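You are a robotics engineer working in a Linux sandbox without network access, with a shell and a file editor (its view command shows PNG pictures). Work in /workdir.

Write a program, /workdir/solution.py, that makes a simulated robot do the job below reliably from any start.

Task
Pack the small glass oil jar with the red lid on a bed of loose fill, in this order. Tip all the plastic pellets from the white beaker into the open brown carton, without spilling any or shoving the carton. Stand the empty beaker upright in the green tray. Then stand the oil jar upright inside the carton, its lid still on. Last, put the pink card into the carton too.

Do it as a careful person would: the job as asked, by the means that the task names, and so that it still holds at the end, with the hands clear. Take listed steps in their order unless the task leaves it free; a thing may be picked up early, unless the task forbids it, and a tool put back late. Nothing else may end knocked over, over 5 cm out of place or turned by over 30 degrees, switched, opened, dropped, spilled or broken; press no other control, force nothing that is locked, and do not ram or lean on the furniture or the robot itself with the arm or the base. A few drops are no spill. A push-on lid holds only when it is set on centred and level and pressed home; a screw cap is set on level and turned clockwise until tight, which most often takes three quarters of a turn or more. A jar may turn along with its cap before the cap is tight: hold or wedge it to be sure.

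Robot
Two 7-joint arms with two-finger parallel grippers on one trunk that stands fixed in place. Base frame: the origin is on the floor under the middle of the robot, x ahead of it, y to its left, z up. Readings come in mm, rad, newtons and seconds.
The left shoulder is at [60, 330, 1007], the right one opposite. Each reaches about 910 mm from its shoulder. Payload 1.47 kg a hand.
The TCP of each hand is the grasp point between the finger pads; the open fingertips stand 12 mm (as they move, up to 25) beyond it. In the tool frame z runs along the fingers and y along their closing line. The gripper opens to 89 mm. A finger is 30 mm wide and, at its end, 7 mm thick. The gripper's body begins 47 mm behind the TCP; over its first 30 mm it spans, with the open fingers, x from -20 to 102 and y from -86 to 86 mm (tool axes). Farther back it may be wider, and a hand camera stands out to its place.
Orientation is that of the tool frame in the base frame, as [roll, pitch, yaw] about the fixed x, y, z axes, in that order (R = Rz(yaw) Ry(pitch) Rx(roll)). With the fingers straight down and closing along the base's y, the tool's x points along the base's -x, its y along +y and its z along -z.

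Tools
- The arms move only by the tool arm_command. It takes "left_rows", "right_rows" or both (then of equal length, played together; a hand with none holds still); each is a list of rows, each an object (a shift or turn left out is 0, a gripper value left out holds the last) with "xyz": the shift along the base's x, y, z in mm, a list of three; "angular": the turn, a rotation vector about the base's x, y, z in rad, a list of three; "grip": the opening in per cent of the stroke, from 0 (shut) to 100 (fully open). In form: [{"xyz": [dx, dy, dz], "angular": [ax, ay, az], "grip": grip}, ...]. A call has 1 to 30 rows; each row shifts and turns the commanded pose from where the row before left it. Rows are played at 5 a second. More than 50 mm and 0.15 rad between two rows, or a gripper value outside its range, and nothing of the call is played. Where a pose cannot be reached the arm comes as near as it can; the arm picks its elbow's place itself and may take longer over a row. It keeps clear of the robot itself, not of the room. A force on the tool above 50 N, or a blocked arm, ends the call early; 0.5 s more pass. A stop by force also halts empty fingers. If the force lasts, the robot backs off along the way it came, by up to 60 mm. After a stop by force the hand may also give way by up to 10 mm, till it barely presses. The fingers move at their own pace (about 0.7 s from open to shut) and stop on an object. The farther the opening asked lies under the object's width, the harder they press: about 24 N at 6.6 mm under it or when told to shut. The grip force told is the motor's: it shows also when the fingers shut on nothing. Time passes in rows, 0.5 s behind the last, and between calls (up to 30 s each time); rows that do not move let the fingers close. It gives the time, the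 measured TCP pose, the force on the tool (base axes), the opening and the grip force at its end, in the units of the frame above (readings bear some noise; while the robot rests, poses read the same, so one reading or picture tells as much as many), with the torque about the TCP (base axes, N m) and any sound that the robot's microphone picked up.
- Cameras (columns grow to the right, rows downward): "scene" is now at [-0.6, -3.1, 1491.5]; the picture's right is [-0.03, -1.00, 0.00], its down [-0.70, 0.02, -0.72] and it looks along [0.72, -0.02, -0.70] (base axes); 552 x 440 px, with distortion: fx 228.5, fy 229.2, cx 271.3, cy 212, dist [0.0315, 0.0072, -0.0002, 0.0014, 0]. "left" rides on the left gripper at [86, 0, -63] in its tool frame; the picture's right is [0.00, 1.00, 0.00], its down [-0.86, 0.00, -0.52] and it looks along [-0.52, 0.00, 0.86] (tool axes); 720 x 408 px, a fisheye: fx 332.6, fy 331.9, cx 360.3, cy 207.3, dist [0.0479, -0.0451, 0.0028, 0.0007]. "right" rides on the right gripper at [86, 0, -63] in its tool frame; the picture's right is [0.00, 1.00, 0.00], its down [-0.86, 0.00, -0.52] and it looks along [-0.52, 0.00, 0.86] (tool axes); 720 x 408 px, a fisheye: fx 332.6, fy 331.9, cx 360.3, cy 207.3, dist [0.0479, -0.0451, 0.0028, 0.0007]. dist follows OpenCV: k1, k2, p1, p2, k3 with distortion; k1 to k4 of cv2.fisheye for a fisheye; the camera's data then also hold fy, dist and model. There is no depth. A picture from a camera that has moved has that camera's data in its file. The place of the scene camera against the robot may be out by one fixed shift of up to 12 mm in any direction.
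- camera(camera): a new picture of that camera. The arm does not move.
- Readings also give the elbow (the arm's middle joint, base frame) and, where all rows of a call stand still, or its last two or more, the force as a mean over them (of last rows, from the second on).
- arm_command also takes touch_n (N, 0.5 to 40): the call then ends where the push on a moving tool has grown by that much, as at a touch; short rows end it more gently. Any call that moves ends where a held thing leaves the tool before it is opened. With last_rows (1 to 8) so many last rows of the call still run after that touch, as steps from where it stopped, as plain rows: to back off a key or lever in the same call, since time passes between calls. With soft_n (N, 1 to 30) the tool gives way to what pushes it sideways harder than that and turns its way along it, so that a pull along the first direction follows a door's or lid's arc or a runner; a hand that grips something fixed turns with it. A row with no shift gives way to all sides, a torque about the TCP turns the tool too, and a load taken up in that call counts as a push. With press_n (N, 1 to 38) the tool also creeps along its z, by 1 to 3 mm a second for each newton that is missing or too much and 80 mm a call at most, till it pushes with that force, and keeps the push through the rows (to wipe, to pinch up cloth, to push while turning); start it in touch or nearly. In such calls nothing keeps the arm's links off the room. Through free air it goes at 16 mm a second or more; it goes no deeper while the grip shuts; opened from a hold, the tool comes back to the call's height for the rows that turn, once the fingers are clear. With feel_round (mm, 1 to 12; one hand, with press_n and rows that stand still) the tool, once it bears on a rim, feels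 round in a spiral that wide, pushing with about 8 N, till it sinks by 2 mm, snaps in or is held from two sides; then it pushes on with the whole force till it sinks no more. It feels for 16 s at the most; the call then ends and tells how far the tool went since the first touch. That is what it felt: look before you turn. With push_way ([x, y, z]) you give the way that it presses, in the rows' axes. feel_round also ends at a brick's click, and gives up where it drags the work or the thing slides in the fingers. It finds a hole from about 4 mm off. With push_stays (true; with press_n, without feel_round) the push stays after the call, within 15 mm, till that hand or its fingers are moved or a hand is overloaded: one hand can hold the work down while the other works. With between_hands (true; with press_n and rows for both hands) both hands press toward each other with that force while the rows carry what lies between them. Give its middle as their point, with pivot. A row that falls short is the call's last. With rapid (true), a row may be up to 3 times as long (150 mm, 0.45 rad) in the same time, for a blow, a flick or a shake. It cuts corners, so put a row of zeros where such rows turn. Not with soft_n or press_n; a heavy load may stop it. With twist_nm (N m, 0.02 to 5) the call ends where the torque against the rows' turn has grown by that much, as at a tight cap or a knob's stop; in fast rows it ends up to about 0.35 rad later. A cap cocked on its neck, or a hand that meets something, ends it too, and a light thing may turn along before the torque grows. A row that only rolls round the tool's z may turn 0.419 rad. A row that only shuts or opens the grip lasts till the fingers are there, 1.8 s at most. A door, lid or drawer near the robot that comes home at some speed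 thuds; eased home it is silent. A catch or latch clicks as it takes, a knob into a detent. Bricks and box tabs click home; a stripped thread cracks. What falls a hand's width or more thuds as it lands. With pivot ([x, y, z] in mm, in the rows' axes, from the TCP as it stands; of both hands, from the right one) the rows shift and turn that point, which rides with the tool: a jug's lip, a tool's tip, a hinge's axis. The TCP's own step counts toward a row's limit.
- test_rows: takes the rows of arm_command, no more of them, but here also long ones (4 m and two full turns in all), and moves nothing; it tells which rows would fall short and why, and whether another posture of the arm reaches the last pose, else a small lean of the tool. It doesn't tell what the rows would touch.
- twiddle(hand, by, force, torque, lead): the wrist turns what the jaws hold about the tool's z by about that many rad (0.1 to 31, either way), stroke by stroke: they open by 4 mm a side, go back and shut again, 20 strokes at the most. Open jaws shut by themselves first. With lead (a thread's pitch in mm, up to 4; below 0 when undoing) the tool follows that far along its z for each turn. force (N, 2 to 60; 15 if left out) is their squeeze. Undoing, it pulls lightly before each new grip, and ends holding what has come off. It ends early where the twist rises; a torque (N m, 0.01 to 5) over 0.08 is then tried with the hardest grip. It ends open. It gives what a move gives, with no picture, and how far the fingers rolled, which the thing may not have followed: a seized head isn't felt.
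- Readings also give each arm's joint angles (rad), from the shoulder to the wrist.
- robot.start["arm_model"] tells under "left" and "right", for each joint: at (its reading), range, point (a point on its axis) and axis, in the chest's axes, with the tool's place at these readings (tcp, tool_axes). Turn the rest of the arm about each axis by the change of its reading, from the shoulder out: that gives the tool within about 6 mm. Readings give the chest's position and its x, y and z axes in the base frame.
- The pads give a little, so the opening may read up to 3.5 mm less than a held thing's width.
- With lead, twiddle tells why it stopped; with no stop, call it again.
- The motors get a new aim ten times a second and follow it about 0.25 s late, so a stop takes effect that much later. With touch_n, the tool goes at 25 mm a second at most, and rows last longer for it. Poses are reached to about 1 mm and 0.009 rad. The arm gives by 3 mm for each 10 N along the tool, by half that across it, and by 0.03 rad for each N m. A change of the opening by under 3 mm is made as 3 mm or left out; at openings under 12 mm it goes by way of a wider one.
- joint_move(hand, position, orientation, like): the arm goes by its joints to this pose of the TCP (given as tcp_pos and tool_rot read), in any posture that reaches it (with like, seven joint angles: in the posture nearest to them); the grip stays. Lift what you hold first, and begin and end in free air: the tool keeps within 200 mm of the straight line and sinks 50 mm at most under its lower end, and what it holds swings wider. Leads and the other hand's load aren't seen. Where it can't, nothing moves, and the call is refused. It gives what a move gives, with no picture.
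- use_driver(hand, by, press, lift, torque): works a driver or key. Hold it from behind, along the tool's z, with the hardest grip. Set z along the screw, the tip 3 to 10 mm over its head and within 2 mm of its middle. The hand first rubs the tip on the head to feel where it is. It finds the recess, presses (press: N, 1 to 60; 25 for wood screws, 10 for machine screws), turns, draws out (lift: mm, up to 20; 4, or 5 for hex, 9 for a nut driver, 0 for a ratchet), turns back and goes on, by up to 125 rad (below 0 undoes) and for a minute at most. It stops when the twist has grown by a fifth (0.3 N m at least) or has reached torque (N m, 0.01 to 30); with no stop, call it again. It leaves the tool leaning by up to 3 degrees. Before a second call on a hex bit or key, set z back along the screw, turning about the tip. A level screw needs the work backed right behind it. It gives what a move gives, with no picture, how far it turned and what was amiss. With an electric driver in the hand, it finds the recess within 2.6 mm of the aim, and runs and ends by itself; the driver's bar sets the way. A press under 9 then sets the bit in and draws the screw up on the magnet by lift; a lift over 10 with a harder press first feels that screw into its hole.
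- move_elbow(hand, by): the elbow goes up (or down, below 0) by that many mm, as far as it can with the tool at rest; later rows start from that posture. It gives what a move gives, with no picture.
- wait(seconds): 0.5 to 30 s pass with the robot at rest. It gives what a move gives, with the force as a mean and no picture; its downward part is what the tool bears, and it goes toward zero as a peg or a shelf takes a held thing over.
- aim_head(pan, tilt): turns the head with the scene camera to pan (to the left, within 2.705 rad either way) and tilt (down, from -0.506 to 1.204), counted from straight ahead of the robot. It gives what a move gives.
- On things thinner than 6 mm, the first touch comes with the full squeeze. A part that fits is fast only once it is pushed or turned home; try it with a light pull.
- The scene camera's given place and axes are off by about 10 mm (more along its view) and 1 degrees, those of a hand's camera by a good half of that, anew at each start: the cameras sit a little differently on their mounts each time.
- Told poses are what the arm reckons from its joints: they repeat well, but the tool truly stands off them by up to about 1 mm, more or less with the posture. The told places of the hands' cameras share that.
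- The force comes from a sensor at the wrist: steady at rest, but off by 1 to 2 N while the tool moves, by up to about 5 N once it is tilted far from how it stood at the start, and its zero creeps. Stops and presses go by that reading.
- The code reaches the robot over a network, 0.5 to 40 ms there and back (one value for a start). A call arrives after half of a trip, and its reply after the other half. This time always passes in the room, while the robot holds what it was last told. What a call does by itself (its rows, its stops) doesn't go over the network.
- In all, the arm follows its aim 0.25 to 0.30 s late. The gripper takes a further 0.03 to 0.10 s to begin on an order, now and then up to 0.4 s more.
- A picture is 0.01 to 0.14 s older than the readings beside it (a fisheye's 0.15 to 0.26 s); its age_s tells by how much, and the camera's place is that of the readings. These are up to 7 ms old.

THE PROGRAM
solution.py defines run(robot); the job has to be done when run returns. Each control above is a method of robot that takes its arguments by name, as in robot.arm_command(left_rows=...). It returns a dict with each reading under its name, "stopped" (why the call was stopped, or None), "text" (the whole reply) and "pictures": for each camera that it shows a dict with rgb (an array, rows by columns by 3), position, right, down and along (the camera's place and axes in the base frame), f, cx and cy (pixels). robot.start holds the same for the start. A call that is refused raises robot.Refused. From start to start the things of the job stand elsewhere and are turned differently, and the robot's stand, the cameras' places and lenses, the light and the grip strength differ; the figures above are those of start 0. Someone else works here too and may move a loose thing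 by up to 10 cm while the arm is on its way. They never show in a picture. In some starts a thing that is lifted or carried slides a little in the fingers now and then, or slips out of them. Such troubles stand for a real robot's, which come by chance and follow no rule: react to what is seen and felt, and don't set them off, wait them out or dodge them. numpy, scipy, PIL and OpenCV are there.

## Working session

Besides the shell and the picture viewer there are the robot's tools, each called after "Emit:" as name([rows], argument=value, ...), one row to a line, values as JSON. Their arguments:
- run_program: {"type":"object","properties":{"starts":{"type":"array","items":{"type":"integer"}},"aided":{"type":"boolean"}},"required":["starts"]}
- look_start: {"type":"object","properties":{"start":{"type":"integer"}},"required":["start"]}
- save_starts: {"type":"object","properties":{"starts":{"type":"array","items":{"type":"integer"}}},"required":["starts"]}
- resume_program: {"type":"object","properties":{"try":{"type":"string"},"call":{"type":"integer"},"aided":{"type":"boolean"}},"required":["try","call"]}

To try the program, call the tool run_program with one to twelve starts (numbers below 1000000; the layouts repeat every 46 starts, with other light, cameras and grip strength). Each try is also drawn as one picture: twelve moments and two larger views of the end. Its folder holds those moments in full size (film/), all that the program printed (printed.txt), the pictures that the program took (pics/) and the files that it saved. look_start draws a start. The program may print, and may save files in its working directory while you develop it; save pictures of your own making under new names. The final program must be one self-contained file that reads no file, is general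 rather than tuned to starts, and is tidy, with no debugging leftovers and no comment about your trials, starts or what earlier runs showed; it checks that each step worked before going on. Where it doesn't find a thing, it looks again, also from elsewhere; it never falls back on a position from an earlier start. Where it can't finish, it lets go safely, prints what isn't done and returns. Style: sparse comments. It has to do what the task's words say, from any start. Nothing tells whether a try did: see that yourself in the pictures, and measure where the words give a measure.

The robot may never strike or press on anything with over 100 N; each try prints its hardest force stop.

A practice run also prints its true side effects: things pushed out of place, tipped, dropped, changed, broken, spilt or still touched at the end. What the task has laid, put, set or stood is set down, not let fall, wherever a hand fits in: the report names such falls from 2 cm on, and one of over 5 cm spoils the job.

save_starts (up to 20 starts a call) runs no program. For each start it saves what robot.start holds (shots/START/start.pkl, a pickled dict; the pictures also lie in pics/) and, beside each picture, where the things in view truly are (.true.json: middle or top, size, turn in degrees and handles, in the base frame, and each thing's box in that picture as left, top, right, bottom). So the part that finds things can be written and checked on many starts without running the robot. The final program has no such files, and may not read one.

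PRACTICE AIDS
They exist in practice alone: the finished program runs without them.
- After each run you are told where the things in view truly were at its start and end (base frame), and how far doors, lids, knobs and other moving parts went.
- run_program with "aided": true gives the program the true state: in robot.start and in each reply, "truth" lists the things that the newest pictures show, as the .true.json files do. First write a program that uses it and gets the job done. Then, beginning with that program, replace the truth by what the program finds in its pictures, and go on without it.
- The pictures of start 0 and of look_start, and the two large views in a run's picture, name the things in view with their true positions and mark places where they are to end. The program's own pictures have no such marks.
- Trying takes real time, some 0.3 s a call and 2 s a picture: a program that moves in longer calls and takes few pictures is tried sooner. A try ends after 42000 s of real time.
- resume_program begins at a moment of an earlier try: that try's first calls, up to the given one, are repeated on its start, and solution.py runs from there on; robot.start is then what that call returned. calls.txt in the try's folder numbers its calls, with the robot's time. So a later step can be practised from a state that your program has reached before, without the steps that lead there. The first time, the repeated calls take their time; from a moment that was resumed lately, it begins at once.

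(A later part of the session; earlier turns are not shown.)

```bash
cd /workdir/dev && sed -n 1,400p src/e_job.py
```

```text
# ---------------------------------------------------------------- the job

POURER, PACKER = "right", "left"
MISHAPS, TRIES = (Trouble, ValueError), 7

# The beaker is held from the side, this high above its foot and with the tool dipping so.
BEAKER_HOLD, BEAKER_DIP = 72.0, 12 * DEG
BEAKER_BALLS = np.vstack([np.c_[circle(33, 8, 119), np.full(8, 12)], np.c_[circle(28, 8, 11), np.full(8, 12)],
                          [(0, 0, 44, 41), (0, 0, 86, 43)]])
# Tilt and height of the lip while pouring, and how far ahead of the lip the pellets settle.
POUR_ARC, POUR_THROW = [(0, 1010), (35, 968), (70, 917), (90, 892), (132, 870)], 60.0
JAR_HOLD, FALLEN_HOLD = 99.0, 76.0
JAR_BALLS = np.array([(0, 0, z, 30) for z in (26, 55, 84)], float)
# The card is slid until its middle lies this far inside the bench's edge, held this deep and let go at this opening.
CARD_REST, CARD_DEPTH, LAY_WIDTH = 12.0, 31.0, 22.0
# The openings at which the jaws hold each thing.
HOLDS = {"beaker": (74.0, 88.5), "jar": (42.0, 60.0), "fallen jar": (42.0, 60.0), "card": (0.7, 6.0)}


@dataclass
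class Pinch(Route):
    """A way to take the card: its reach, span, roll and skew, how far to draw it out for a deeper hold,
    and then its far edge and its bulk in the tool's axes."""
    kind: tuple = ()
    draw: float = 0.0
    far: np.ndarray = None
    load: np.ndarray = None


def carried(balls, hold, rot):
    """Balls about a thing's foot, as seen from a tool that holds it so high."""
    return np.c_[(balls[:, :3] - UP * hold) @ rot, balls[:, 3]]


BEAKER_LOAD = carried(BEAKER_BALLS + (2, 0, 0, 0), BEAKER_HOLD, tool(0, BEAKER_DIP))


class Job(Body):
    def __init__(self, robot):
        super().__init__(robot)
        self.origins = {}
        self.poured = False
        self.bed = None
        self.jar_grasp = None
        self.jar_home = None
        self.jar_seat = None
        self.rightings = []
        self.pinch = None
        self.lay_costs = {}

    def survey(self):
        """Find the bench and all five things."""
        self.bench = self.bench or find_bench(View(self.robot.start["pictures"]["scene"]))
        for pan, tilt in product((0.0, -0.35, 0.35), (0.8, 0.6)):
            if not self.bench:
                self.call("aim_head", pan=pan, tilt=tilt)
                self.bench = find_bench(View(self.call("camera", camera="scene")["pictures"]["scene"]))
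        if not self.bench:
            raise Trouble("the bench is not to be seen")
        for hand in OTHER:
            self.notice(self.look(hand))
        front = Place(self.bench.world([400, 0, 0]), self.bench.yaw)
        front = self.trace_edge(POURER, front, 320, [400, 200, 0], 8)
        self.bench = Place(front.world([-400, 0, 0]), front.yaw)
        side = Place(self.bench.world([0, 260, 0]), front.yaw - np.pi / 2)
        side = self.trace_edge(PACKER, side, 430, [200, 250, 0], 0)
        self.bench, self.leeway = Place(side.world([260, 0, 0]), front.yaw), 12.0
        for name in THINGS:
            if name not in self.things:
                self.search(name, list(OTHER))
        self.jar_home = self.things["jar"].pos

    def trace_edge(self, hand, line, height, target, tilt):
        """Measure an edge of the bench from above and from this hand's lookout."""
        above, _ = self.look_down(hand, line.world([0, 50, 0]), height)
        self.stand_by(hand, self.bench.world(target))
        aslant = self.look(hand)
        self.notice(aslant)
        edge = find_edge([above, aslant], line, np.arange(-290, 270, 4), np.arange(-90, 90, 1.0), tilt)
        if not edge:
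            raise Trouble("the bench's edge does not show")
        return edge

    # Taking and putting

    def approach(self, hand, name, stages):
        """Bring the open hand around a thing, looking on the way and following the thing if it was moved."""
        for _ in range(4):
            planned = self.things[name].pos
            keys = self.begin(hand, stages())
            drift = self.see(name, hand).pos - planned
            if norm(drift) < 10:
                break
        for last, key in zip(keys, keys[1:-1]):
            if last is not keys[0]:
                drift = self.see(name, hand).pos - planned
            if norm(drift) > 14:
                raise Trouble(f"the {name} was moved")
            self.exits[hand].append(replace(last, pos=last.pos + drift))
            self.move(hand, [self.exits[hand][-1], replace(key, pos=key.pos + drift)], step=16)
        return keys[-1]

    def holds(self, hand, name):
        return HOLDS[name][0] < self.width(hand) < HOLDS[name][1] and self.state[hand + "_grasp_force"] > 3

    def sag(self, hand):
        """How far a held jar has slid down in the fingers."""
        return lid_sag(self.look(hand), self.pose(hand)[0] - UP * JAR_HOLD) if self.held[hand] == "jar" else 0

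    def clasp(self, hand, name, squeeze):
        opening = self.width(hand)
        self.grip(hand, squeeze)
        if not self.holds(hand, name):
            self.grip(hand, opening)
            raise Trouble(f"the jaws missed the {name}")

    def lift(self, hand, name, squeeze, top):
        """Shut the jaws on a thing, raise it to the key's height and check that it came along."""
        opening = self.width(hand)
        self.clasp(hand, name, squeeze)
        pos, rot = self.aims[hand]
        top = replace(top, pos=level(pos, top.pos[2]))
        self.origins[hand] = (opening, [top, Key(pos, rot)] + self.exits[hand][::-1])
        self.held[hand], self.exits[hand] = name, [top]
        self.move(hand, [Key(pos + UP * 12, rot)], step=4)
        self.leave(hand)
        if not self.holds(hand, name):
            raise Trouble(f"the {name} slipped out")

    def take(self, hand, name, stages, squeeze):
        self.grip(hand, 89)
        self.search(name, [hand, OTHER[hand]])
        self.lift(hand, name, squeeze, self.approach(hand, name, stages))

    def hover(self, hand, name, stages, free):
        """Go over the carton or the tray, and follow it if it was moved meanwhile."""
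        for _ in range(4):
            planned = self.things[name]
            keys = self.begin(hand, stages(), free)
            now = self.search(name, [OTHER[hand]])
            if apart(now, planned) < max(8, 1.5 * now.doubt):
                return keys
        raise Trouble(f"the {name} does not keep its place")

    def lower(self, hand, z, force):
        """Go down until the held thing touches, which is to come with the TCP near this height."""
        name, z = self.held[hand], z + self.sag(hand)
        if not self.holds(hand, name):
            raise Trouble(f"the {name} slipped out")
        pos, rot = self.aims[hand]
        self.exits[hand] = [Key(pos, rot)]
        self.move(hand, [Key(level(pos, z + 42), rot)], step=16)
        for _ in range(3):
            height = self.aims[hand][0][2]
            if not self.move(hand, [Key(level(pos, z - 30), rot)], step=1.8, touch_n=force):
                raise Trouble(f"nothing was felt under the {name}")
            if self.aims[hand][0][2] < z + 12 or height - self.aims[hand][0][2] < 2.5:
                break
        if self.aims[hand][0][2] > z + 26:
            raise Trouble(f"the {name} meets something too high up")

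    def release(self, hand, opening, keys):
        """Open the jaws and withdraw along the keys, of which the first is where the hand was to be."""
        offset = self.aims[hand][0] - keys[0].pos
        if offset[2] < -3:
            offset[2] = 0
        else:
            keys = keys[1:]
        self.grip(hand, opening)
        self.held[hand] = None
        self.exits[hand] = [replace(key, pos=key.pos + offset) for key in keys[::-1]]
        self.leave(hand)

    def put_back(self, hand):
        """Set what the hand holds down where it came from."""
        name, (opening, keys) = self.held[hand], self.origins[hand]
        self.begin(hand, [[Route(keys[:1])]], name == "card")
        if name == "card":
            self.move(hand, [replace(keys[1], pos=keys[1].pos + UP * 30)], step=16)
            self.move(hand, keys[1:2], step=2, touch_n=3)
        else:
            self.lower(hand, keys[1].pos[2], 3)
        self.release(hand, opening, keys[1:])

    # The beaker

    def beaker_grasps(self):
        foot, routes = self.things["beaker"].pos, []
        for yaw in self.headings(POURER, foot, 90, 10):
            rot, way = tool(yaw, BEAKER_DIP), heading(yaw)
            pos = foot + UP * BEAKER_HOLD - 2 * way
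            near = pos - 75 * rot[:, 2]
            routes.append(Route([Key(near - 20 * way + UP * 130, rot), Key(near, rot),
                                 Key(pos - 34 * rot[:, 2], rot, skip=("beaker",)), Key(pos, rot, skip=("beaker",)),
                                 Key(pos + UP * 160, rot, load=BEAKER_LOAD, skip=("beaker", "bench"))]))
        return routes

    def pours(self):
        """Ways to tip the beaker about its lip and back, for a bed in the carton's farther half if may be."""
        carton, routes = self.things["carton"], []
        shoulder = self.arms[POURER].points[0]
        for end in (-1, 1):
            bed = carton.world([66 * end, 0, 0])
            cost = 0.3 + (norm(shoulder - carton.pos) - norm(shoulder - bed)) / 200
            for yaw in self.headings(POURER, bed, 75, 15):
                for side in (-1, 1):
                    ahead = heading(yaw)
                    way = side * np.cross(ahead, UP)
                    lip = bed - POUR_THROW * way
                    if np.any(abs(carton.local(lip)[:2]) > CARTON[:2] / 2 - 44):
                        continue
                    keys = []
                    for tilt, z in POUR_ARC + POUR_ARC[-2::-1]:
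                        spin = turn(ahead * side * tilt * DEG)
                        pos = level(lip, z) - spin @ (UP * (BEAKER_H - BEAKER_HOLD) + BEAKER_R * way + 2 * ahead)
                        keys.append(Key(pos, spin @ tool(yaw, BEAKER_DIP), load=BEAKER_LOAD, skip=("beaker",)))
                    routes.append(Route(keys, cost))
        return routes

    def beaker_stands(self):
        tray, routes = self.things["tray"], []
        for spot in product((0, -45, 45), (0, -15, 15)):
            foot = tray.world([*spot, FLOOR])
            for yaw in self.headings(POURER, foot, 45, 15):
                rot = tool(yaw, BEAKER_DIP)
                pos = foot + UP * BEAKER_HOLD - 2 * heading(yaw)
                near = pos - 75 * rot[:, 2]
                routes.append(Route([Key(pos + UP * 160, rot, load=BEAKER_LOAD, skip=("beaker",)),
                                     Key(pos, rot, skip=("beaker",)), Key(near, rot, skip=("beaker",)),
                                     Key(near + UP * 140, rot, skip=("beaker",))], norm(np.array(spot) / (130, 40))))
        return routes

    def take_beaker(self):
        def stages():
            return [self.beaker_grasps()] + ([] if self.poured else [self.pours()]) + [self.beaker_stands()]

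        if not self.held[POURER]:
            self.take(POURER, "beaker", stages, 77)

    def pour(self):
        self.take_beaker()
        keys = self.hover(POURER, "carton", lambda: [self.pours(), self.beaker_stands()], False)
        if not self.holds(POURER, "beaker"):
            raise Trouble("the beaker slipped out")
        self.exits[POURER] = keys[:1]
        self.move(POURER, keys[1:3], step=8, swivel=0.07)
        self.exits[POURER] = keys[:3]
        self.move(POURER, keys[3:len(POUR_ARC)], step=4, swivel=0.035)
        self.call("wait", seconds=1.0)
        self.leave(POURER)
        pos, rot = self.pose(POURER)
        yaw = np.arctan2(rot[1, 2], rot[0, 2])
        if pellets_show(self.look(POURER), pos + 2 * heading(yaw) - UP * BEAKER_HOLD, yaw):
            raise Trouble("pellets are left in the beaker")
        self.poured = True

    def beaker_in_tray(self):
        beaker = self.things.get("beaker")
        return (beaker and not self.held[POURER]
                and np.all(abs(self.things["tray"].local(beaker.pos)[:2]) < TRAY[:2] / 2 - 30))

    def stand_beaker(self):
        if not self.beaker_in_tray():
            self.take_beaker()
            self.stand_by(PACKER, self.things["tray"].pos)
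            keys = self.hover(POURER, "tray", lambda: [self.beaker_stands()], True)
            self.lower(POURER, keys[1].pos[2], 3)
            self.things["beaker"] = Place(level(keys[1].pos, BENCH_Z + FLOOR), doubt=np.inf)
            self.release(POURER, 89, keys[1:])
        self.search("beaker", [POURER, PACKER])
        if not self.beaker_in_tray():
            raise Trouble("the beaker is not in the tray")

    # The jar

    def jar_grasps(self, dip, roll):
        foot, routes = self.things["jar"].pos, []
        load = carried(JAR_BALLS, JAR_HOLD, tool(0, dip, roll))
        for yaw in self.headings(PACKER, foot, 90, 15):
            rot = tool(yaw, dip, roll)
            pos = foot + UP * JAR_HOLD
            routes.append(Route([Key(pos - 130 * rot[:, 2] + UP * 30, rot), Key(pos - 64 * rot[:, 2], rot),
                                 Key(pos, rot, skip=("jar",)), Key(pos + UP * 150, rot, 56, load, ("jar", "bench"))]))
        return routes

    def jar_stands(self, dip, roll):
        foot, routes = self.things["carton"].world(self.bed), []
        load = carried(JAR_BALLS, JAR_HOLD, tool(0, dip, roll))
        for yaw in self.headings(PACKER, foot, 90, 15):
            rot = tool(yaw, dip, roll)
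            pos = foot + UP * JAR_HOLD
            routes.append(Route([Key(pos + UP * 140, rot, 56, load, ("jar",)),
                                 Key(pos, rot, 76, load, ("jar", "bench")),
                                 Key(pos - 70 * rot[:, 2], rot, 76, skip=("jar",)),
                                 Key(pos - 110 * rot[:, 2] + UP * 30, rot, 76, skip=("jar",))]))
        return routes

    def jar_stages(self):
        """The grasp and the setting down, with the tool as upright as reach and room allow."""
        options = []
        for dip in np.array([90, 70, 50, 30]) * DEG:
            for roll in (0, np.pi):
                best = self.plan(PACKER, [self.jar_grasps(dip, roll), self.jar_stands(dip, roll)])
                if best:
                    options.append((best[0] + 0.6 * np.cos(dip), dip, roll))
            if options and min(options)[0] < 0.8:
                break
        if not options:
            self.give_up("the jar is out of reach")
        self.jar_grasp = min(options)[1:]
        return [self.jar_grasps(*self.jar_grasp), self.jar_stands(*self.jar_grasp)]

    def carton_floor(self, hand, colours):
        """Look into the carton from above: the points of its floor and what the picture shows there."""
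        for _ in range(3):
            aimed = self.things["carton"]
            view, seen = self.look_down(hand, aimed.pos, 390)
            if "carton" in seen and apart(self.things["carton"], aimed) < 25:
                points = grid(Place(np.zeros(3)), np.arange(-134, 135, 2.0), np.arange(-94, 95, 2.0)) + UP * (FLOOR + 5)
                return points, np.nan_to_num(view.sample(colours(view), self.things["carton"].world(points)))
        raise Trouble("the carton does not show from above")

    def find_bed(self):
        """The spot of the carton's floor that the pellets cover best."""
        points, grey = self.carton_floor(PACKER, lambda view: view.blue > -0.17)
        cover = cv2.GaussianBlur(grey, (0, 0), 11, borderType=cv2.BORDER_CONSTANT)
        cover[np.any(abs(points[..., :2]) > CARTON[:2] / 2 - 48, -1)] = 0
        if cover.max() < 0.15:
            raise Trouble("no bed of pellets shows in the carton")
        self.bed = level(points.reshape(-1, 3)[cover.argmax()], FLOOR + 9)

    def fallen_grasps(self, jar, dip):
        pos, routes = jar.world([JAR_H - FALLEN_HOLD, 0, 0]), []
        for lean in (0, -12, 12):
            rot = turn(heading(jar.yaw) * lean * DEG) @ tool(jar.yaw, np.pi / 2 - dip, np.pi)
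            grasp, load = pos - 6 * rot[:, 2], carried(JAR_BALLS, FALLEN_HOLD, tool(0, dip))
            routes.append(Route([Key(grasp - 160 * rot[:, 2], rot, 76), Key(grasp, rot, 76, skip=("bench", "jar")),
                                 Key(grasp + UP * 190, rot, 56, load, ("bench", "jar"))], abs(lean) / 30))
        return routes

    def fallen_stands(self, dip):
        """Ways to stand the jar near its first place, or, if the hand would then point up, to lay it there handily."""
        load, routes = carried(JAR_BALLS, FALLEN_HOLD, tool(0, dip)), []
        spots = [self.jar_home + offset for offset in np.vstack([np.zeros(3), circle(70, 6)])]
        for foot in (spot for spot in spots if self.bench.local(spot)[0] > 45):
            for yaw in self.headings(PACKER, foot, 90, 30):
                rot, pos, cost = tool(yaw, dip), foot + UP * FALLEN_HOLD, norm(foot - self.jar_home) / 150
                if dip < 0:
                    rot, pos = tool(yaw, np.pi / 2 - dip, np.pi), foot + UP * JAR_R
                    laid = Place(pos - (JAR_H - FALLEN_HOLD) * heading(yaw), yaw)
                    cost = (self.plan(PACKER, [self.fallen_grasps(laid, 15 * DEG)]) or [np.inf])[0]
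                pos, near = pos - 6 * rot[:, 2], pos - 70 * rot[:, 2]
                keys = [Key(pos + UP * 160, rot, 56, load, ("jar",)), Key(pos, rot, 76, load, ("jar", "bench")),
                        Key(near, rot, 76, skip=("jar", "bench")), Key(near + UP * 140, rot, 76, skip=("jar",))]
                routes.append(Route(keys, cost))
        return routes

    def take_fallen_jar(self):
        """Look where the jar was last; if it lies on its side there, take it across the body."""
        self.grip(PACKER, 76)
        spot = level(self.things["jar"].pos, BENCH_Z)
        view, seen = self.look_down(PACKER, spot, 420)
        jar = "jar" not in seen and find_fallen_jar(view, spot)
        jar = jar and find_fallen_jar(self.look_down(PACKER, level(jar.pos, BENCH_Z), 330)[0], jar.pos)
        if not jar:
            return
        self.things["jar"] = Place(level(jar.pos, BENCH_Z), doubt=np.inf)
        for dip in np.array([15, 0, 25, -20, -35]) * DEG:
            grasps = self.fallen_grasps(jar, dip)
            self.rightings = self.plan(PACKER, [grasps]) and self.fallen_stands(dip)
            if self.rightings and self.plan(PACKER, [self.rightings]):
                keys = self.begin(PACKER, [grasps])
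                self.exits[PACKER] = keys[:1]
                self.move(PACKER, [replace(keys[1], pos=keys[1].pos - 55 * keys[1].rot[:, 2])], step=16)
                if self.move(PACKER, keys[1:2], step=4, touch_n=4):
                    raise Trouble("the fingers met something beside the fallen jar")
                return self.lift(PACKER, "fallen jar", 0, keys[2])
        self.give_up("the fallen jar is out of reach")

    def right_jar(self):
        """Stand the jar up again on the bench if it has fallen over."""
        for _ in range(4):
            if not self.held[PACKER] and self.things["jar"].doubt == np.inf:
                self.take_fallen_jar()
            if self.held[PACKER] != "fallen jar":
                return
            keys = self.begin(PACKER, [self.rightings])
            self.lower(PACKER, keys[1].pos[2], 4)
            self.things["jar"] = Place(level(keys[1].pos, BENCH_Z), doubt=np.inf)
            self.release(PACKER, 76, keys[1:])

    def jar_upright(self):
        """Whether the lid was last seen straight above the spot where the jar was set down."""
        jar = self.things["jar"]
        return (self.jar_seat and not self.held[PACKER] and jar.doubt < np.inf
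                and apart(jar, self.jar_seat) < JAR_H * 6 * DEG)

    def pack_jar(self):
        self.right_jar()
        if not self.jar_upright():
```

```bash
cd /workdir/dev && sed -n 401,900p src/e_job.py
```

```text
            if not self.held[PACKER]:
                self.stand_by(POURER, self.things["carton"].pos)
                if self.bed is None:
                    self.find_bed()
                self.take(PACKER, "jar", self.jar_stages, 0)
            if self.sag(PACKER) > 14:
                self.put_back(PACKER)
                raise Trouble("the jar slid in the fingers")
            keys = self.hover(PACKER, "carton", lambda: [self.jar_stands(*self.jar_grasp)], False)
            self.lower(PACKER, keys[1].pos[2], 5)
            self.jar_seat = Place(level(keys[1].pos, BENCH_Z + self.bed[2]))
            self.things["jar"] = replace(self.jar_seat, doubt=np.inf)
            self.release(PACKER, 76, keys[1:])
        self.search("jar", [PACKER, POURER])
        if not self.jar_upright():
            raise Trouble("the jar leans")

    # The card

    def card_pinches(self, card):
        """Ways to take the card by its faces where it hangs over, near the end away from the hand's camera."""
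        inward, pinches = heading(self.bench.yaw + np.pi / 2), []
        for side, roll, skew in product(range(4), (-90, 90), (0, 15, 30)):
            reach, span = CARD[side % 2], CARD[1 - side % 2]
            square = tool(card.yaw + side * np.pi / 2, 0, roll * DEG)
            rot = square @ turn([0, skew * DEG, 0])
            way = rot[:, 2]
            if min(square[:, 2] @ inward, way @ inward) < 0.4:
                continue
            middle = card.pos + UP * (CARD[2] + 0.3)
            edge = middle - square @ (span / 2 - 24, 0, reach / 2)
            free = -6 - self.bench.local(edge + np.outer((-15, 15), rot[:, 0]))[:, 1].max()
            depth = min(CARD_DEPTH, free / (way @ inward))
            if depth < 10:
                continue
            draw = np.clip((self.bench.local(middle)[1] - 2) / (way @ inward), 0, CARD_DEPTH - depth)
            pos = edge + (depth - tip_length(0)) * way
            middle = middle - draw * way
            face = list(product(np.linspace(-1, 1, 5) * (span / 2 - 4), [0], np.linspace(-1, 1, 4) * (reach / 2 - 4)))
            load = np.c_[(middle + face @ square.T - pos) @ rot, np.full(len(face), 4)]
            near = pos - (depth + 25) * way
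            keys = [Key(near + 15 * way + UP * 130, rot, 30), Key(near + UP * 70, rot, 30), Key(near, rot, 30),
                    Key(pos, rot, 30, touching=True), Key(pos + UP * 190, rot, 0, touching=True, skip=("bench",))]
            far = (middle + square[:, 2] * reach / 2 - pos) @ rot
            cost = (CARD_DEPTH - depth - draw) / 12 + draw / 100
            pinches.append(Pinch(keys, cost, (reach, span, roll, skew), draw, far, load))
        return pinches

    def card_lays(self, pinch):
        """Ways to set the card on its far edge, leaning so that it lies down on the carton's free floor."""
        carton, jar, routes = self.things["carton"], self.things["jar"], []
        reach, span, roll, skew = pinch.kind
        heights = [(58, 26), (70, 26), (70, 42)] if reach < span else [(95, 40), (112, 40), (112, 58), (112, 76)]
        for x, y, yaw in product(range(-110, 111, 22), range(-72, 73, 24), carton.yaw + np.arange(12) * np.pi / 6):
            foot = carton.world([x, y, FLOOR])
            flat = Place(foot - reach / 2 * heading(yaw), yaw)
            if (np.any(abs(carton.local(flat.world(slab(reach, span, 0)))[:, :2]) > CARTON[:2] / 2 - 14)
                    or box(flat, (reach, span, 1))(level(jar.pos, foot[2])) < JAR_R + 16):
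                continue
            for first, last in heights:
                rot = tool(yaw, np.arcsin(first / reach), roll * DEG) @ turn([0, skew * DEG, 0])
                pos = foot - rot @ pinch.far
                # The lower finger lets the card's near edge down and passes beyond it before the hand rises.
                steep = tool(yaw, 85 * DEG, roll * DEG) @ turn([0, 15 * DEG, 0])
                aside = np.cross(UP, heading(yaw))
                tips = (foot + aside * ((pos + tip_length(0) * rot[:, 2] - foot) @ aside) + UP * (last + 4)
                        - heading(yaw) * (np.sqrt((reach + 9) ** 2 - last ** 2) - LAY_WIDTH / 2))
                clear = tips - tip_length(LAY_WIDTH) * steep[:, 2]
                routes.append(Route([Key(pos + UP * 170, rot, 0, pinch.load),
                                     Key(pos, rot, LAY_WIDTH, pinch.load, ("bench",)),
                                     Key(clear, steep, LAY_WIDTH, skip=("bench",), step=4),
                                     Key(clear + UP * 200, steep, LAY_WIDTH, skip=("bench",))], (last - 26) / 40))
        return routes

    def choose_pinch(self, card):
        """The best pinch of a card that lies so, its cost including the laying down; None if there is none."""
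        pinches = []
        for pinch in self.card_pinches(card):
            if pinch.kind not in self.lay_costs:
                self.lay_costs[pinch.kind] = (self.plan(POURER, [self.card_lays(pinch)]) or [np.inf])[0]
            pinches.append(replace(pinch, cost=pinch.cost + self.lay_costs[pinch.kind]))
        best = self.plan(POURER, [[pinch for pinch in pinches if pinch.cost < np.inf]])
        return best and replace(best[3][0], cost=best[0])

    def card_paths(self):
        """Paths of the card's middle to the bench's edge with their costs, best first."""
        card, bench = self.things["card"], self.bench
        walls = [box(self.things["carton"], CARTON), box(self.things["tray"], TRAY)]
        corners = card.world(slab(*(CARD - 4)[:2], 1)) - card.pos
        rim = np.linspace(corners[[0, 1, 3, 2]], corners[[1, 3, 2, 0]], 8).reshape(-1, 3)
        start_x, start_y, _ = bench.local(card.pos)
        paths = []
        for x in np.r_[start_x, np.arange(150, 700, 25)]:
            vias = [(start_x, start_y), (x, start_y), *product(start_x + np.arange(-80, 81, 40), (25, 60, 110, 160))]
            for via in vias:
                path = np.array([card.pos, bench.world([*via, 0]), bench.world([x, CARD_REST, 0])])
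                swept = np.linspace(path[:-1], path[1:], 14, axis=1).reshape(-1, 1, 3) + rim
                gaps = np.min([wall(swept).min(1) for wall in walls], 0)
                if gaps.min() > min(gaps[0] - 1, 5):
                    paths.append((norm(np.diff(path, axis=0)).sum() / 300 + np.maximum(0, 1 - gaps / 25).mean(), path))
        return sorted(paths, key=lambda entry: entry[0])

    def card_slides(self, path):
        """Ways for the shut fingertips to take the card along that path, pressing on its inner half."""
        routes = []
        for along, twist, lean in product((0, -18, 18), np.arange(8) * np.pi / 4, (0, -22, 22)):
            offset = turn(UP * self.bench.yaw) @ (along, 15, 0)
            rot = tool(self.bench.yaw + twist, (90 + lean) * DEG)
            tips = Place(path[0] + offset, self.bench.yaw + twist).world(slab(30, 14, 0))
            if np.all(abs(self.things["card"].local(tips)[:, :2]) < CARD[:2] / 2 - 3):
                reach = offset + UP * CARD[2] - rot @ (-15 * np.sign(lean), 0, tip_length(0))
                keys = [Key(spot + reach, rot, 0, skip=("bench",)) for spot in path]
                high, low, end = (replace(keys[i], pos=keys[i].pos + UP * z) for i, z in ((0, 150), (0, 35), (-1, 150)))
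                routes.append(Route([high, low, *keys, end], abs(along) / 150 + abs(lean) / 80))
        return routes

    def choose_slide(self):
        """The slides along the best path that ends where the card can be pinched."""
        pinches, best, least, tries = {}, None, np.inf, 0
        for cost, path in self.card_paths():
            if cost + 1.0 > least or tries > 25:
                break
            goal = tuple(path[-1])
            if goal not in pinches:
                short = path[-1] + 4 * heading(self.bench.yaw + np.pi / 2)
                pinches[goal] = self.choose_pinch(Place(short, self.things["card"].yaw))
            if pinches[goal] and cost + pinches[goal].cost + 0.25 < least:
                routes = self.card_slides(path)
                slide, tries = self.plan(POURER, [routes]), tries + 1
                if slide and cost + pinches[goal].cost + slide[0] < least:
                    best, least = routes, cost + pinches[goal].cost + slide[0]
        if not best:
            raise Trouble("there is no way to slide the card to the edge")
        return best

    def slide_card(self):
        self.grip(POURER, 0)
        planned = self.things["card"]
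        keys = self.begin(POURER, [self.choose_slide()])
        self.exits[POURER] = keys[:1]
        self.move(POURER, keys[1:2], step=20)
        self.move(POURER, [replace(keys[2], pos=keys[2].pos + UP * 8)], step=8)
        if apart(self.see("card", POURER), planned) > 10:
            raise Trouble("the card was moved")
        if not self.shift(POURER, -UP * 16, step=1.2, touch_n=3):
            raise Trouble("the fingers did not feel the card")
        self.shift(POURER, -UP * 2.5, step=1)
        z = self.aims[POURER][0][2]
        self.exits[POURER] = []
        try:
            self.move(POURER, [replace(key, pos=level(key.pos, z)) for key in keys[3:-1]], step=5)
        finally:
            pos, rot = self.aims[POURER]
            self.exits[POURER] = [Key(pos + UP * 150, rot), Key(pos + UP * 15, rot)]
            self.things["card"] = Place(planned.pos + level(pos - keys[2].pos, 0), planned.yaw, np.inf)
        self.leave(POURER)

    def card_at_edge(self):
        """Look at the card and the edge; gives the pinch for it if it can be pinched there."""
        x, y, _ = self.bench.local(self.things["card"].pos)
        self.grip(POURER, 89)
        view, seen = self.look_down(POURER, self.bench.world([x, max(y, 45), 0]), 320)
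        line = Place(self.bench.world([x, 0, 0]), self.bench.yaw)
        edge = find_edge([view], line, np.arange(-170, 170, 3), np.arange(-10, 10, 0.5), 0.5)
        if edge:
            self.bench = Place(edge.world([-x, 0, 0]), edge.yaw)
        if "card" not in seen:
            raise Trouble("the card does not show")
        return self.choose_pinch(self.things["card"])

    def pinch_card(self, pinch):
        """Take the card by its overhang; where that is short, draw the card out and take it again deeper."""
        self.grip(POURER, 30)
        planned = self.things["card"]
        keys = self.begin(POURER, [[pinch]])
        if apart(self.see("card", POURER), planned) > 12:
            raise Trouble("the card was moved")
        self.exits[POURER] = keys[:3]
        self.move(POURER, keys[1:3], step=20)
        way, draw = keys[3].rot[:, 2], pinch.draw
        if self.move(POURER, keys[3:4], step=4, touch_n=5):
            self.shift(POURER, -1.5 * way, step=2)
            short = (keys[3].pos - self.aims[POURER][0]) @ way
            if short > 7:
                raise Trouble("the fingers met something before the card")
            draw += short
        if draw > 3:
            self.clasp(POURER, "card", 0)
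            self.shift(POURER, -draw * way, step=3)
            self.grip(POURER, 14)
            self.shift(POURER, draw * way, step=3)
        self.pinch = pinch
        self.lift(POURER, "card", 0, keys[-1])

    def take_card(self):
        self.stand_by(PACKER, self.things["carton"].pos)
        self.search("card", [POURER, PACKER])
        self.lay_costs = {}
        for _ in range(5):
            pinch = self.card_at_edge()
            if pinch:
                return self.pinch_card(pinch)
            self.slide_card()
        raise Trouble("the card does not follow the fingers")

    def card_in_carton(self):
        self.grip(POURER, 89)
        for hand in (POURER, PACKER):
            _, pink = self.carton_floor(hand, lambda view: view.mask("pink"))
            self.stand_by(hand, self.things["carton"].pos)
            if pink.mean() * CARTON[0] * CARTON[1] > 0.25 * CARD[0] * CARD[1]:
                return True
        return False

    def pack_card(self):
        if not self.held[POURER]:
            if self.pinch and self.card_in_carton():
                return
            self.take_card()
        keys = self.hover(POURER, "carton", lambda: [self.card_lays(self.pinch)], True)
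        self.lower(POURER, keys[1].pos[2], 2)
        self.things.pop("card", None)
        self.release(POURER, LAY_WIDTH, keys[1:])
        if not self.card_in_carton():
            raise Trouble("the card does not show in the carton")

    # Seeing it through

    def inspect(self):
        self.search("beaker", [POURER, PACKER])
        self.search("jar", [PACKER, POURER])
        if not self.beaker_in_tray() or not self.jar_upright():
            raise Trouble("the beaker or the jar has left its place")

    def recover(self):
        """Note what was lost from the hands, and bring both into free air."""
        self.call("wait", seconds=0.5)
        for hand, name in self.held.items():
            if name and not self.holds(hand, name):
                self.held[hand] = None
                self.things[name.removeprefix("fallen ")] = Place(level(self.pose(hand)[0], BENCH_Z), doubt=np.inf)
            for _ in range(4):
                with suppress(Trouble):
                    self.leave(hand)

    def persist(self, step, what):
        """Try a step until it works, by other routes where the same trouble comes again."""
        troubles, self.variety = [], 0.0
        while True:
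            try:
                return step()
            except MISHAPS as trouble:
                print(f"While {what}: {trouble}.")
                kind = str(trouble)[:14]
                self.variety = min(1.5, 0.75 * troubles.count(kind))
                troubles.append(kind)
                self.recover()
                if len(troubles) == TRIES:
                    raise

    def let_go(self, hand):
        if self.held[hand]:
            self.put_back(hand)
        if self.bench:
            self.stand_by(hand, self.bench.world([300, 250, 0]))


def run(robot):
    job = Job(robot)
    steps = [(job.survey, "finding the things"), (job.pour, "tipping the pellets into the carton"),
             (job.stand_beaker, "standing the beaker in the tray"), (job.pack_jar, "standing the jar in the carton"),
             (job.pack_card, "putting the card into the carton"), (job.inspect, "making the last check")]
    try:
        while steps:
            job.persist(*steps[0])
            steps.pop(0)
        print("Done.")
    except MISHAPS:
        for hand in OTHER:
            try:
                job.let_go(hand)
            except MISHAPS as trouble:
                print(f"The {hand} hand stays where it is: {trouble}.")
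        print(f"Not done: {'; '.join(what for _, what in steps)}.")
```

Emit:
run_program(starts=[112,113,114,115,116,117,118,119,120,121,122,123])

```text
start 112: the program ran to its end; ended at 324 s after 176 calls; force stops 0; side effects: lot card was let fall 3 cm into its place; picture: runs/044_start112/film.png
truly, at the start (base frame, mm): pellet beaker middle [604.0, 50.0, 785.0], turned 116.0 degrees; packing carton middle [417.0, 151.0, 780.0], turned 42.0 degrees; tray middle [814.0, -341.0, 737.0], turned 139.0 degrees; oil jar middle [783.0, 354.0, 782.0], turned -163.0 degrees; lot card middle [549.0, -131.0, 721.0], turned -132.0 degrees
truly, at the end (base frame, mm): pellet beaker middle [818.0, -339.0, 789.0], turned 55.0 degrees; packing carton middle [417.0, 151.0, 780.0], turned 42.0 degrees; tray middle [814.0, -341.0, 737.0], turned 139.0 degrees; oil jar middle [470.0, 199.0, 798.0], turned -137.0 degrees; lot card middle [380.0, 87.0, 729.0], turned 43.0 degrees; lid middle [471.0, 198.0, 864.0], turned -137.0 degrees
While putting the card into the carton: the card is not where it was.
Done.

start 113: the program ran to its end; ended at 283 s after 157 calls; force stops 0; side effects: none; picture: runs/044_start113/film.png
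truly, at the start (base frame, mm): pellet beaker middle [714.0, -92.0, 785.0], turned -135.0 degrees; packing carton middle [539.0, 128.0, 780.0], turned -120.0 degrees; tray middle [835.0, -312.0, 737.0], turned 142.0 degrees; oil jar middle [716.0, 348.0, 782.0], turned 150.0 degrees; lot card middle [634.0, -206.0, 721.0], turned 82.0 degrees
truly, at the end (base frame, mm): pellet beaker middle [839.0, -307.0, 789.0], turned -163.0 degrees; packing carton middle [539.0, 128.0, 780.0], turned -120.0 degrees; tray middle [835.0, -312.0, 737.0], turned 142.0 degrees; oil jar middle [571.0, 194.0, 798.0], turned 59.0 degrees; lot card middle [487.0, 81.0, 732.0], turned 129.0 degrees; lid middle [570.0, 194.0, 865.0], turned 59.0 degrees
Done.

start 114: the program ran to its end; ended at 311 s after 176 calls; force stops 0; side effects: none; picture: runs/044_start114/film.png
truly, at the start (base frame, mm): pellet beaker middle [589.0, -189.0, 785.0], turned -119.0 degrees; packing carton middle [498.0, 197.0, 780.0], turned 59.0 degrees; tray middle [782.0, -317.0, 737.0], turned -18.0 degrees; oil jar middle [723.0, 357.0, 782.0], turned 83.0 degrees; lot card middle [675.0, -38.0, 721.0], turned -48.0 degrees; lid middle [723.0, 357.0, 849.0], turned 83.0 degrees
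truly, at the end (base frame, mm): pellet beaker middle [787.0, -314.0, 789.0], turned -168.0 degrees; packing carton middle [498.0, 197.0, 780.0], turned 59.0 degrees; tray middle [782.0, -317.0, 737.0], turned -18.0 degrees; oil jar middle [528.0, 255.0, 798.0], turned 57.0 degrees; lot card middle [483.0, 171.0, 731.0], turned -29.0 degrees; lid middle [529.0, 255.0, 864.0], turned 57.0 degrees
Done.

start 115: the program ran to its end; ended at 322 s after 179 calls; force stops 0; side effects: none; picture: runs/044_start115/film.png
truly, at the start (base frame, mm): pellet beaker middle [630.0, -173.0, 785.0], turned 151.0 degrees; packing carton middle [535.0, 183.0, 780.0], turned -121.0 degrees; tray middle [799.0, -233.0, 737.0], turned -135.0 degrees; oil jar middle [761.0, 305.0, 782.0], turned 140.0 degrees; lot card middle [544.0, -49.0, 721.0], turned -135.0 degrees
truly, at the end (base frame, mm): pellet beaker middle [803.0, -236.0, 789.0], turned 158.0 degrees; packing carton middle [535.0, 183.0, 780.0], turned -121.0 degrees; tray middle [799.0, -233.0, 737.0], turned -135.0 degrees; oil jar middle [568.0, 229.0, 798.0], turned 130.0 degrees; lot card middle [511.0, 118.0, 726.0], turned 149.0 degrees; lid middle [568.0, 229.0, 864.0], turned 130.0 degrees
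While putting the card into the carton: the card was moved.
Done.

start 116: the program ran to its end; ended at 285 s after 155 calls; force stops 0; side effects: none; picture: runs/044_start116/film.png
truly, at the start (base frame, mm): pellet beaker middle [589.0, -223.0, 785.0], turned -13.0 degrees; packing carton middle [535.0, 126.0, 780.0], turned -39.0 degrees; tray middle [780.0, -409.0, 737.0], turned 138.0 degrees; oil jar middle [643.0, 263.0, 782.0], turned -75.0 degrees; lot card middle [421.0, -87.0, 721.0], turned 105.0 degrees; lid middle [643.0, 263.0, 849.0], turned -75.0 degrees
truly, at the end (base frame, mm): pellet beaker middle [783.0, -412.0, 789.0], turned -67.0 degrees; packing carton middle [535.0, 126.0, 780.0], turned -39.0 degrees; tray middle [780.0, -409.0, 737.0], turned 138.0 degrees; oil jar middle [581.0, 91.0, 798.0], turned -65.0 degrees; lot card middle [494.0, 180.0, 730.0], turned 62.0 degrees; lid middle [581.0, 91.0, 865.0], turned -65.0 degrees; work lamp plug middle [641.0, 490.0, 860.0], turned 45.0 degrees
Done.

start 117: the program ran to its end; ended at 277 s after 161 calls; force stops 0; side effects: none; picture: runs/044_start117/film.png
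truly, at the start (base frame, mm): pellet beaker middle [696.0, -94.0, 785.0], turned -105.0 degrees; packing carton middle [433.0, 125.0, 780.0], turned -109.0 degrees; tray middle [764.0, -269.0, 737.0], turned -135.0 degrees; oil jar middle [601.0, 344.0, 782.0], turned -59.0 degrees; lot card middle [569.0, -166.0, 721.0], turned 161.0 degrees
truly, at the end (base frame, mm): pellet beaker middle [738.0, -303.0, 789.0], turned -114.0 degrees; packing carton middle [433.0, 125.0, 780.0], turned -108.0 degrees; tray middle [764.0, -269.0, 737.0], turned -135.0 degrees; oil jar middle [452.0, 183.0, 798.0], turned -38.0 degrees; lot card middle [422.0, 69.0, 726.0], turned -20.0 degrees; lid middle [453.0, 183.0, 864.0], turned -38.0 degrees
Done.

start 118: the program ran to its end; ended at 276 s after 150 calls; force stops 0; side effects: none; picture: runs/044_start118/film.png
truly, at the start (base frame, mm): pellet beaker middle [653.0, 4.0, 785.0], turned -74.0 degrees; packing carton middle [474.0, 163.0, 780.0], turned -149.0 degrees; tray middle [759.0, -307.0, 737.0], turned 133.0 degrees; oil jar middle [630.0, 359.0, 782.0], turned 159.0 degrees; lot card middle [551.0, -115.0, 721.0], turned -135.0 degrees
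truly, at the end (base frame, mm): pellet beaker middle [765.0, -304.0, 789.0], turned -117.0 degrees; packing carton middle [474.0, 163.0, 780.0], turned -149.0 degrees; tray middle [759.0, -307.0, 737.0], turned 133.0 degrees; oil jar middle [530.0, 196.0, 798.0], turned -173.0 degrees; lot card middle [410.0, 141.0, 726.0], turned -60.0 degrees; lid middle [530.0, 195.0, 865.0], turned -173.0 degrees
Done.

start 119: the program ran to its end; ended at 277 s after 152 calls; force stops 0; side effects: none; picture: runs/044_start119/film.png
truly, at the start (base frame, mm): pellet beaker middle [755.0, -249.0, 785.0], turned -37.0 degrees; packing carton middle [631.0, 162.0, 780.0], turned -127.0 degrees; tray middle [865.0, -397.0, 737.0], turned -137.0 degrees; oil jar middle [696.0, 412.0, 782.0], turned -20.0 degrees; lot card middle [467.0, -45.0, 721.0], turned 30.0 degrees
truly, at the end (base frame, mm): pellet beaker middle [870.0, -399.0, 789.0], turned -40.0 degrees; packing carton middle [631.0, 162.0, 780.0], turned -127.0 degrees; tray middle [865.0, -397.0, 737.0], turned -137.0 degrees; oil jar middle [676.0, 211.0, 798.0], turned -38.0 degrees; lot card middle [618.0, 106.0, 732.0], turned -32.0 degrees; lid middle [676.0, 211.0, 864.0], turned -38.0 degrees
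Done.

start 120: the program ran to its end; ended at 288 s after 152 calls; force stops 0; side effects: none; picture: runs/044_start120/film.png
truly, at the start (base frame, mm): pellet beaker middle [715.0, -190.0, 785.0], turned 49.0 degrees; packing carton middle [497.0, 141.0, 780.0], turned 29.0 degrees; tray middle [849.0, -421.0, 737.0], turned -36.0 degrees; oil jar middle [701.0, 335.0, 782.0], turned 118.0 degrees; lot card middle [594.0, -48.0, 721.0], turned 52.0 degrees
truly, at the end (base frame, mm): pellet beaker middle [854.0, -414.0, 789.0], turned 6.0 degrees; packing carton middle [497.0, 141.0, 780.0], turned 29.0 degrees; tray middle [849.0, -421.0, 737.0], turned -36.0 degrees; oil jar middle [547.0, 169.0, 798.0], turned 75.0 degrees; lot card middle [428.0, 116.0, 726.0], turned 117.0 degrees; lid middle [547.0, 169.0, 864.0], turned 75.0 degrees
Done.

start 121: the program ran to its end; ended at 295 s after 156 calls; force stops 0; side effects: none; picture: runs/044_start121/film.png
truly, at the start (base frame, mm): pellet beaker middle [612.0, -138.0, 785.0], turned 136.0 degrees; packing carton middle [478.0, 112.0, 780.0], turned 41.0 degrees; tray middle [862.0, -348.0, 737.0], turned 125.0 degrees; oil jar middle [718.0, 338.0, 782.0], turned -3.0 degrees; lot card middle [678.0, 1.0, 721.0], turned -35.0 degrees
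truly, at the end (base frame, mm): pellet beaker middle [865.0, -345.0, 789.0], turned 70.0 degrees; packing carton middle [478.0, 112.0, 780.0], turned 41.0 degrees; tray middle [862.0, -348.0, 737.0], turned 125.0 degrees; oil jar middle [522.0, 158.0, 798.0], turned -70.0 degrees; lot card middle [406.0, 71.0, 726.0], turned -33.0 degrees; lid middle [521.0, 158.0, 864.0], turned -70.0 degrees
Done.

start 122: the program ran to its end; ended at 284 s after 162 calls; force stops 0; side effects: none; picture: runs/044_start122/film.png
truly, at the start (base frame, mm): pellet beaker middle [681.0, -81.0, 785.0], turned -160.0 degrees; packing carton middle [554.0, 238.0, 780.0], turned 33.0 degrees; tray middle [777.0, -298.0, 737.0], turned -29.0 degrees; oil jar middle [754.0, 352.0, 782.0], turned -5.0 degrees; lot card middle [543.0, -116.0, 721.0], turned 131.0 degrees
truly, at the end (base frame, mm): pellet beaker middle [782.0, -295.0, 789.0], turned 176.0 degrees; packing carton middle [554.0, 238.0, 780.0], turned 33.0 degrees; tray middle [777.0, -297.0, 737.0], turned -29.0 degrees; oil jar middle [610.0, 278.0, 798.0], turned -11.0 degrees; lot card middle [514.0, 228.0, 733.0], turned 152.0 degrees; lid middle [610.0, 278.0, 865.0], turned -11.0 degrees; work lamp plug middle [677.0, 526.0, 860.0], turned 45.0 degrees
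Done.

start 123: the program ran to its end; ended at 281 s after 156 calls; force stops 0; side effects: none; picture: runs/044_start123/film.png
truly, at the start (base frame, mm): pellet beaker middle [675.0, -10.0, 785.0], turned -113.0 degrees; packing carton middle [455.0, 162.0, 780.0], turned -148.0 degrees; tray middle [831.0, -330.0, 737.0], turned -49.0 degrees; oil jar middle [762.0, 332.0, 782.0], turned 133.0 degrees; lot card middle [551.0, -91.0, 721.0], turned -146.0 degrees
truly, at the end (base frame, mm): pellet beaker middle [833.0, -327.0, 789.0], turned -161.0 degrees; packing carton middle [455.0, 162.0, 780.0], turned -148.0 degrees; tray middle [831.0, -330.0, 737.0], turned -49.0 degrees; oil jar middle [506.0, 196.0, 798.0], turned 161.0 degrees; lot card middle [422.0, 122.0, 730.0], turned 124.0 degrees; lid middle [507.0, 196.0, 864.0], turned 161.0 degrees
Done.
```

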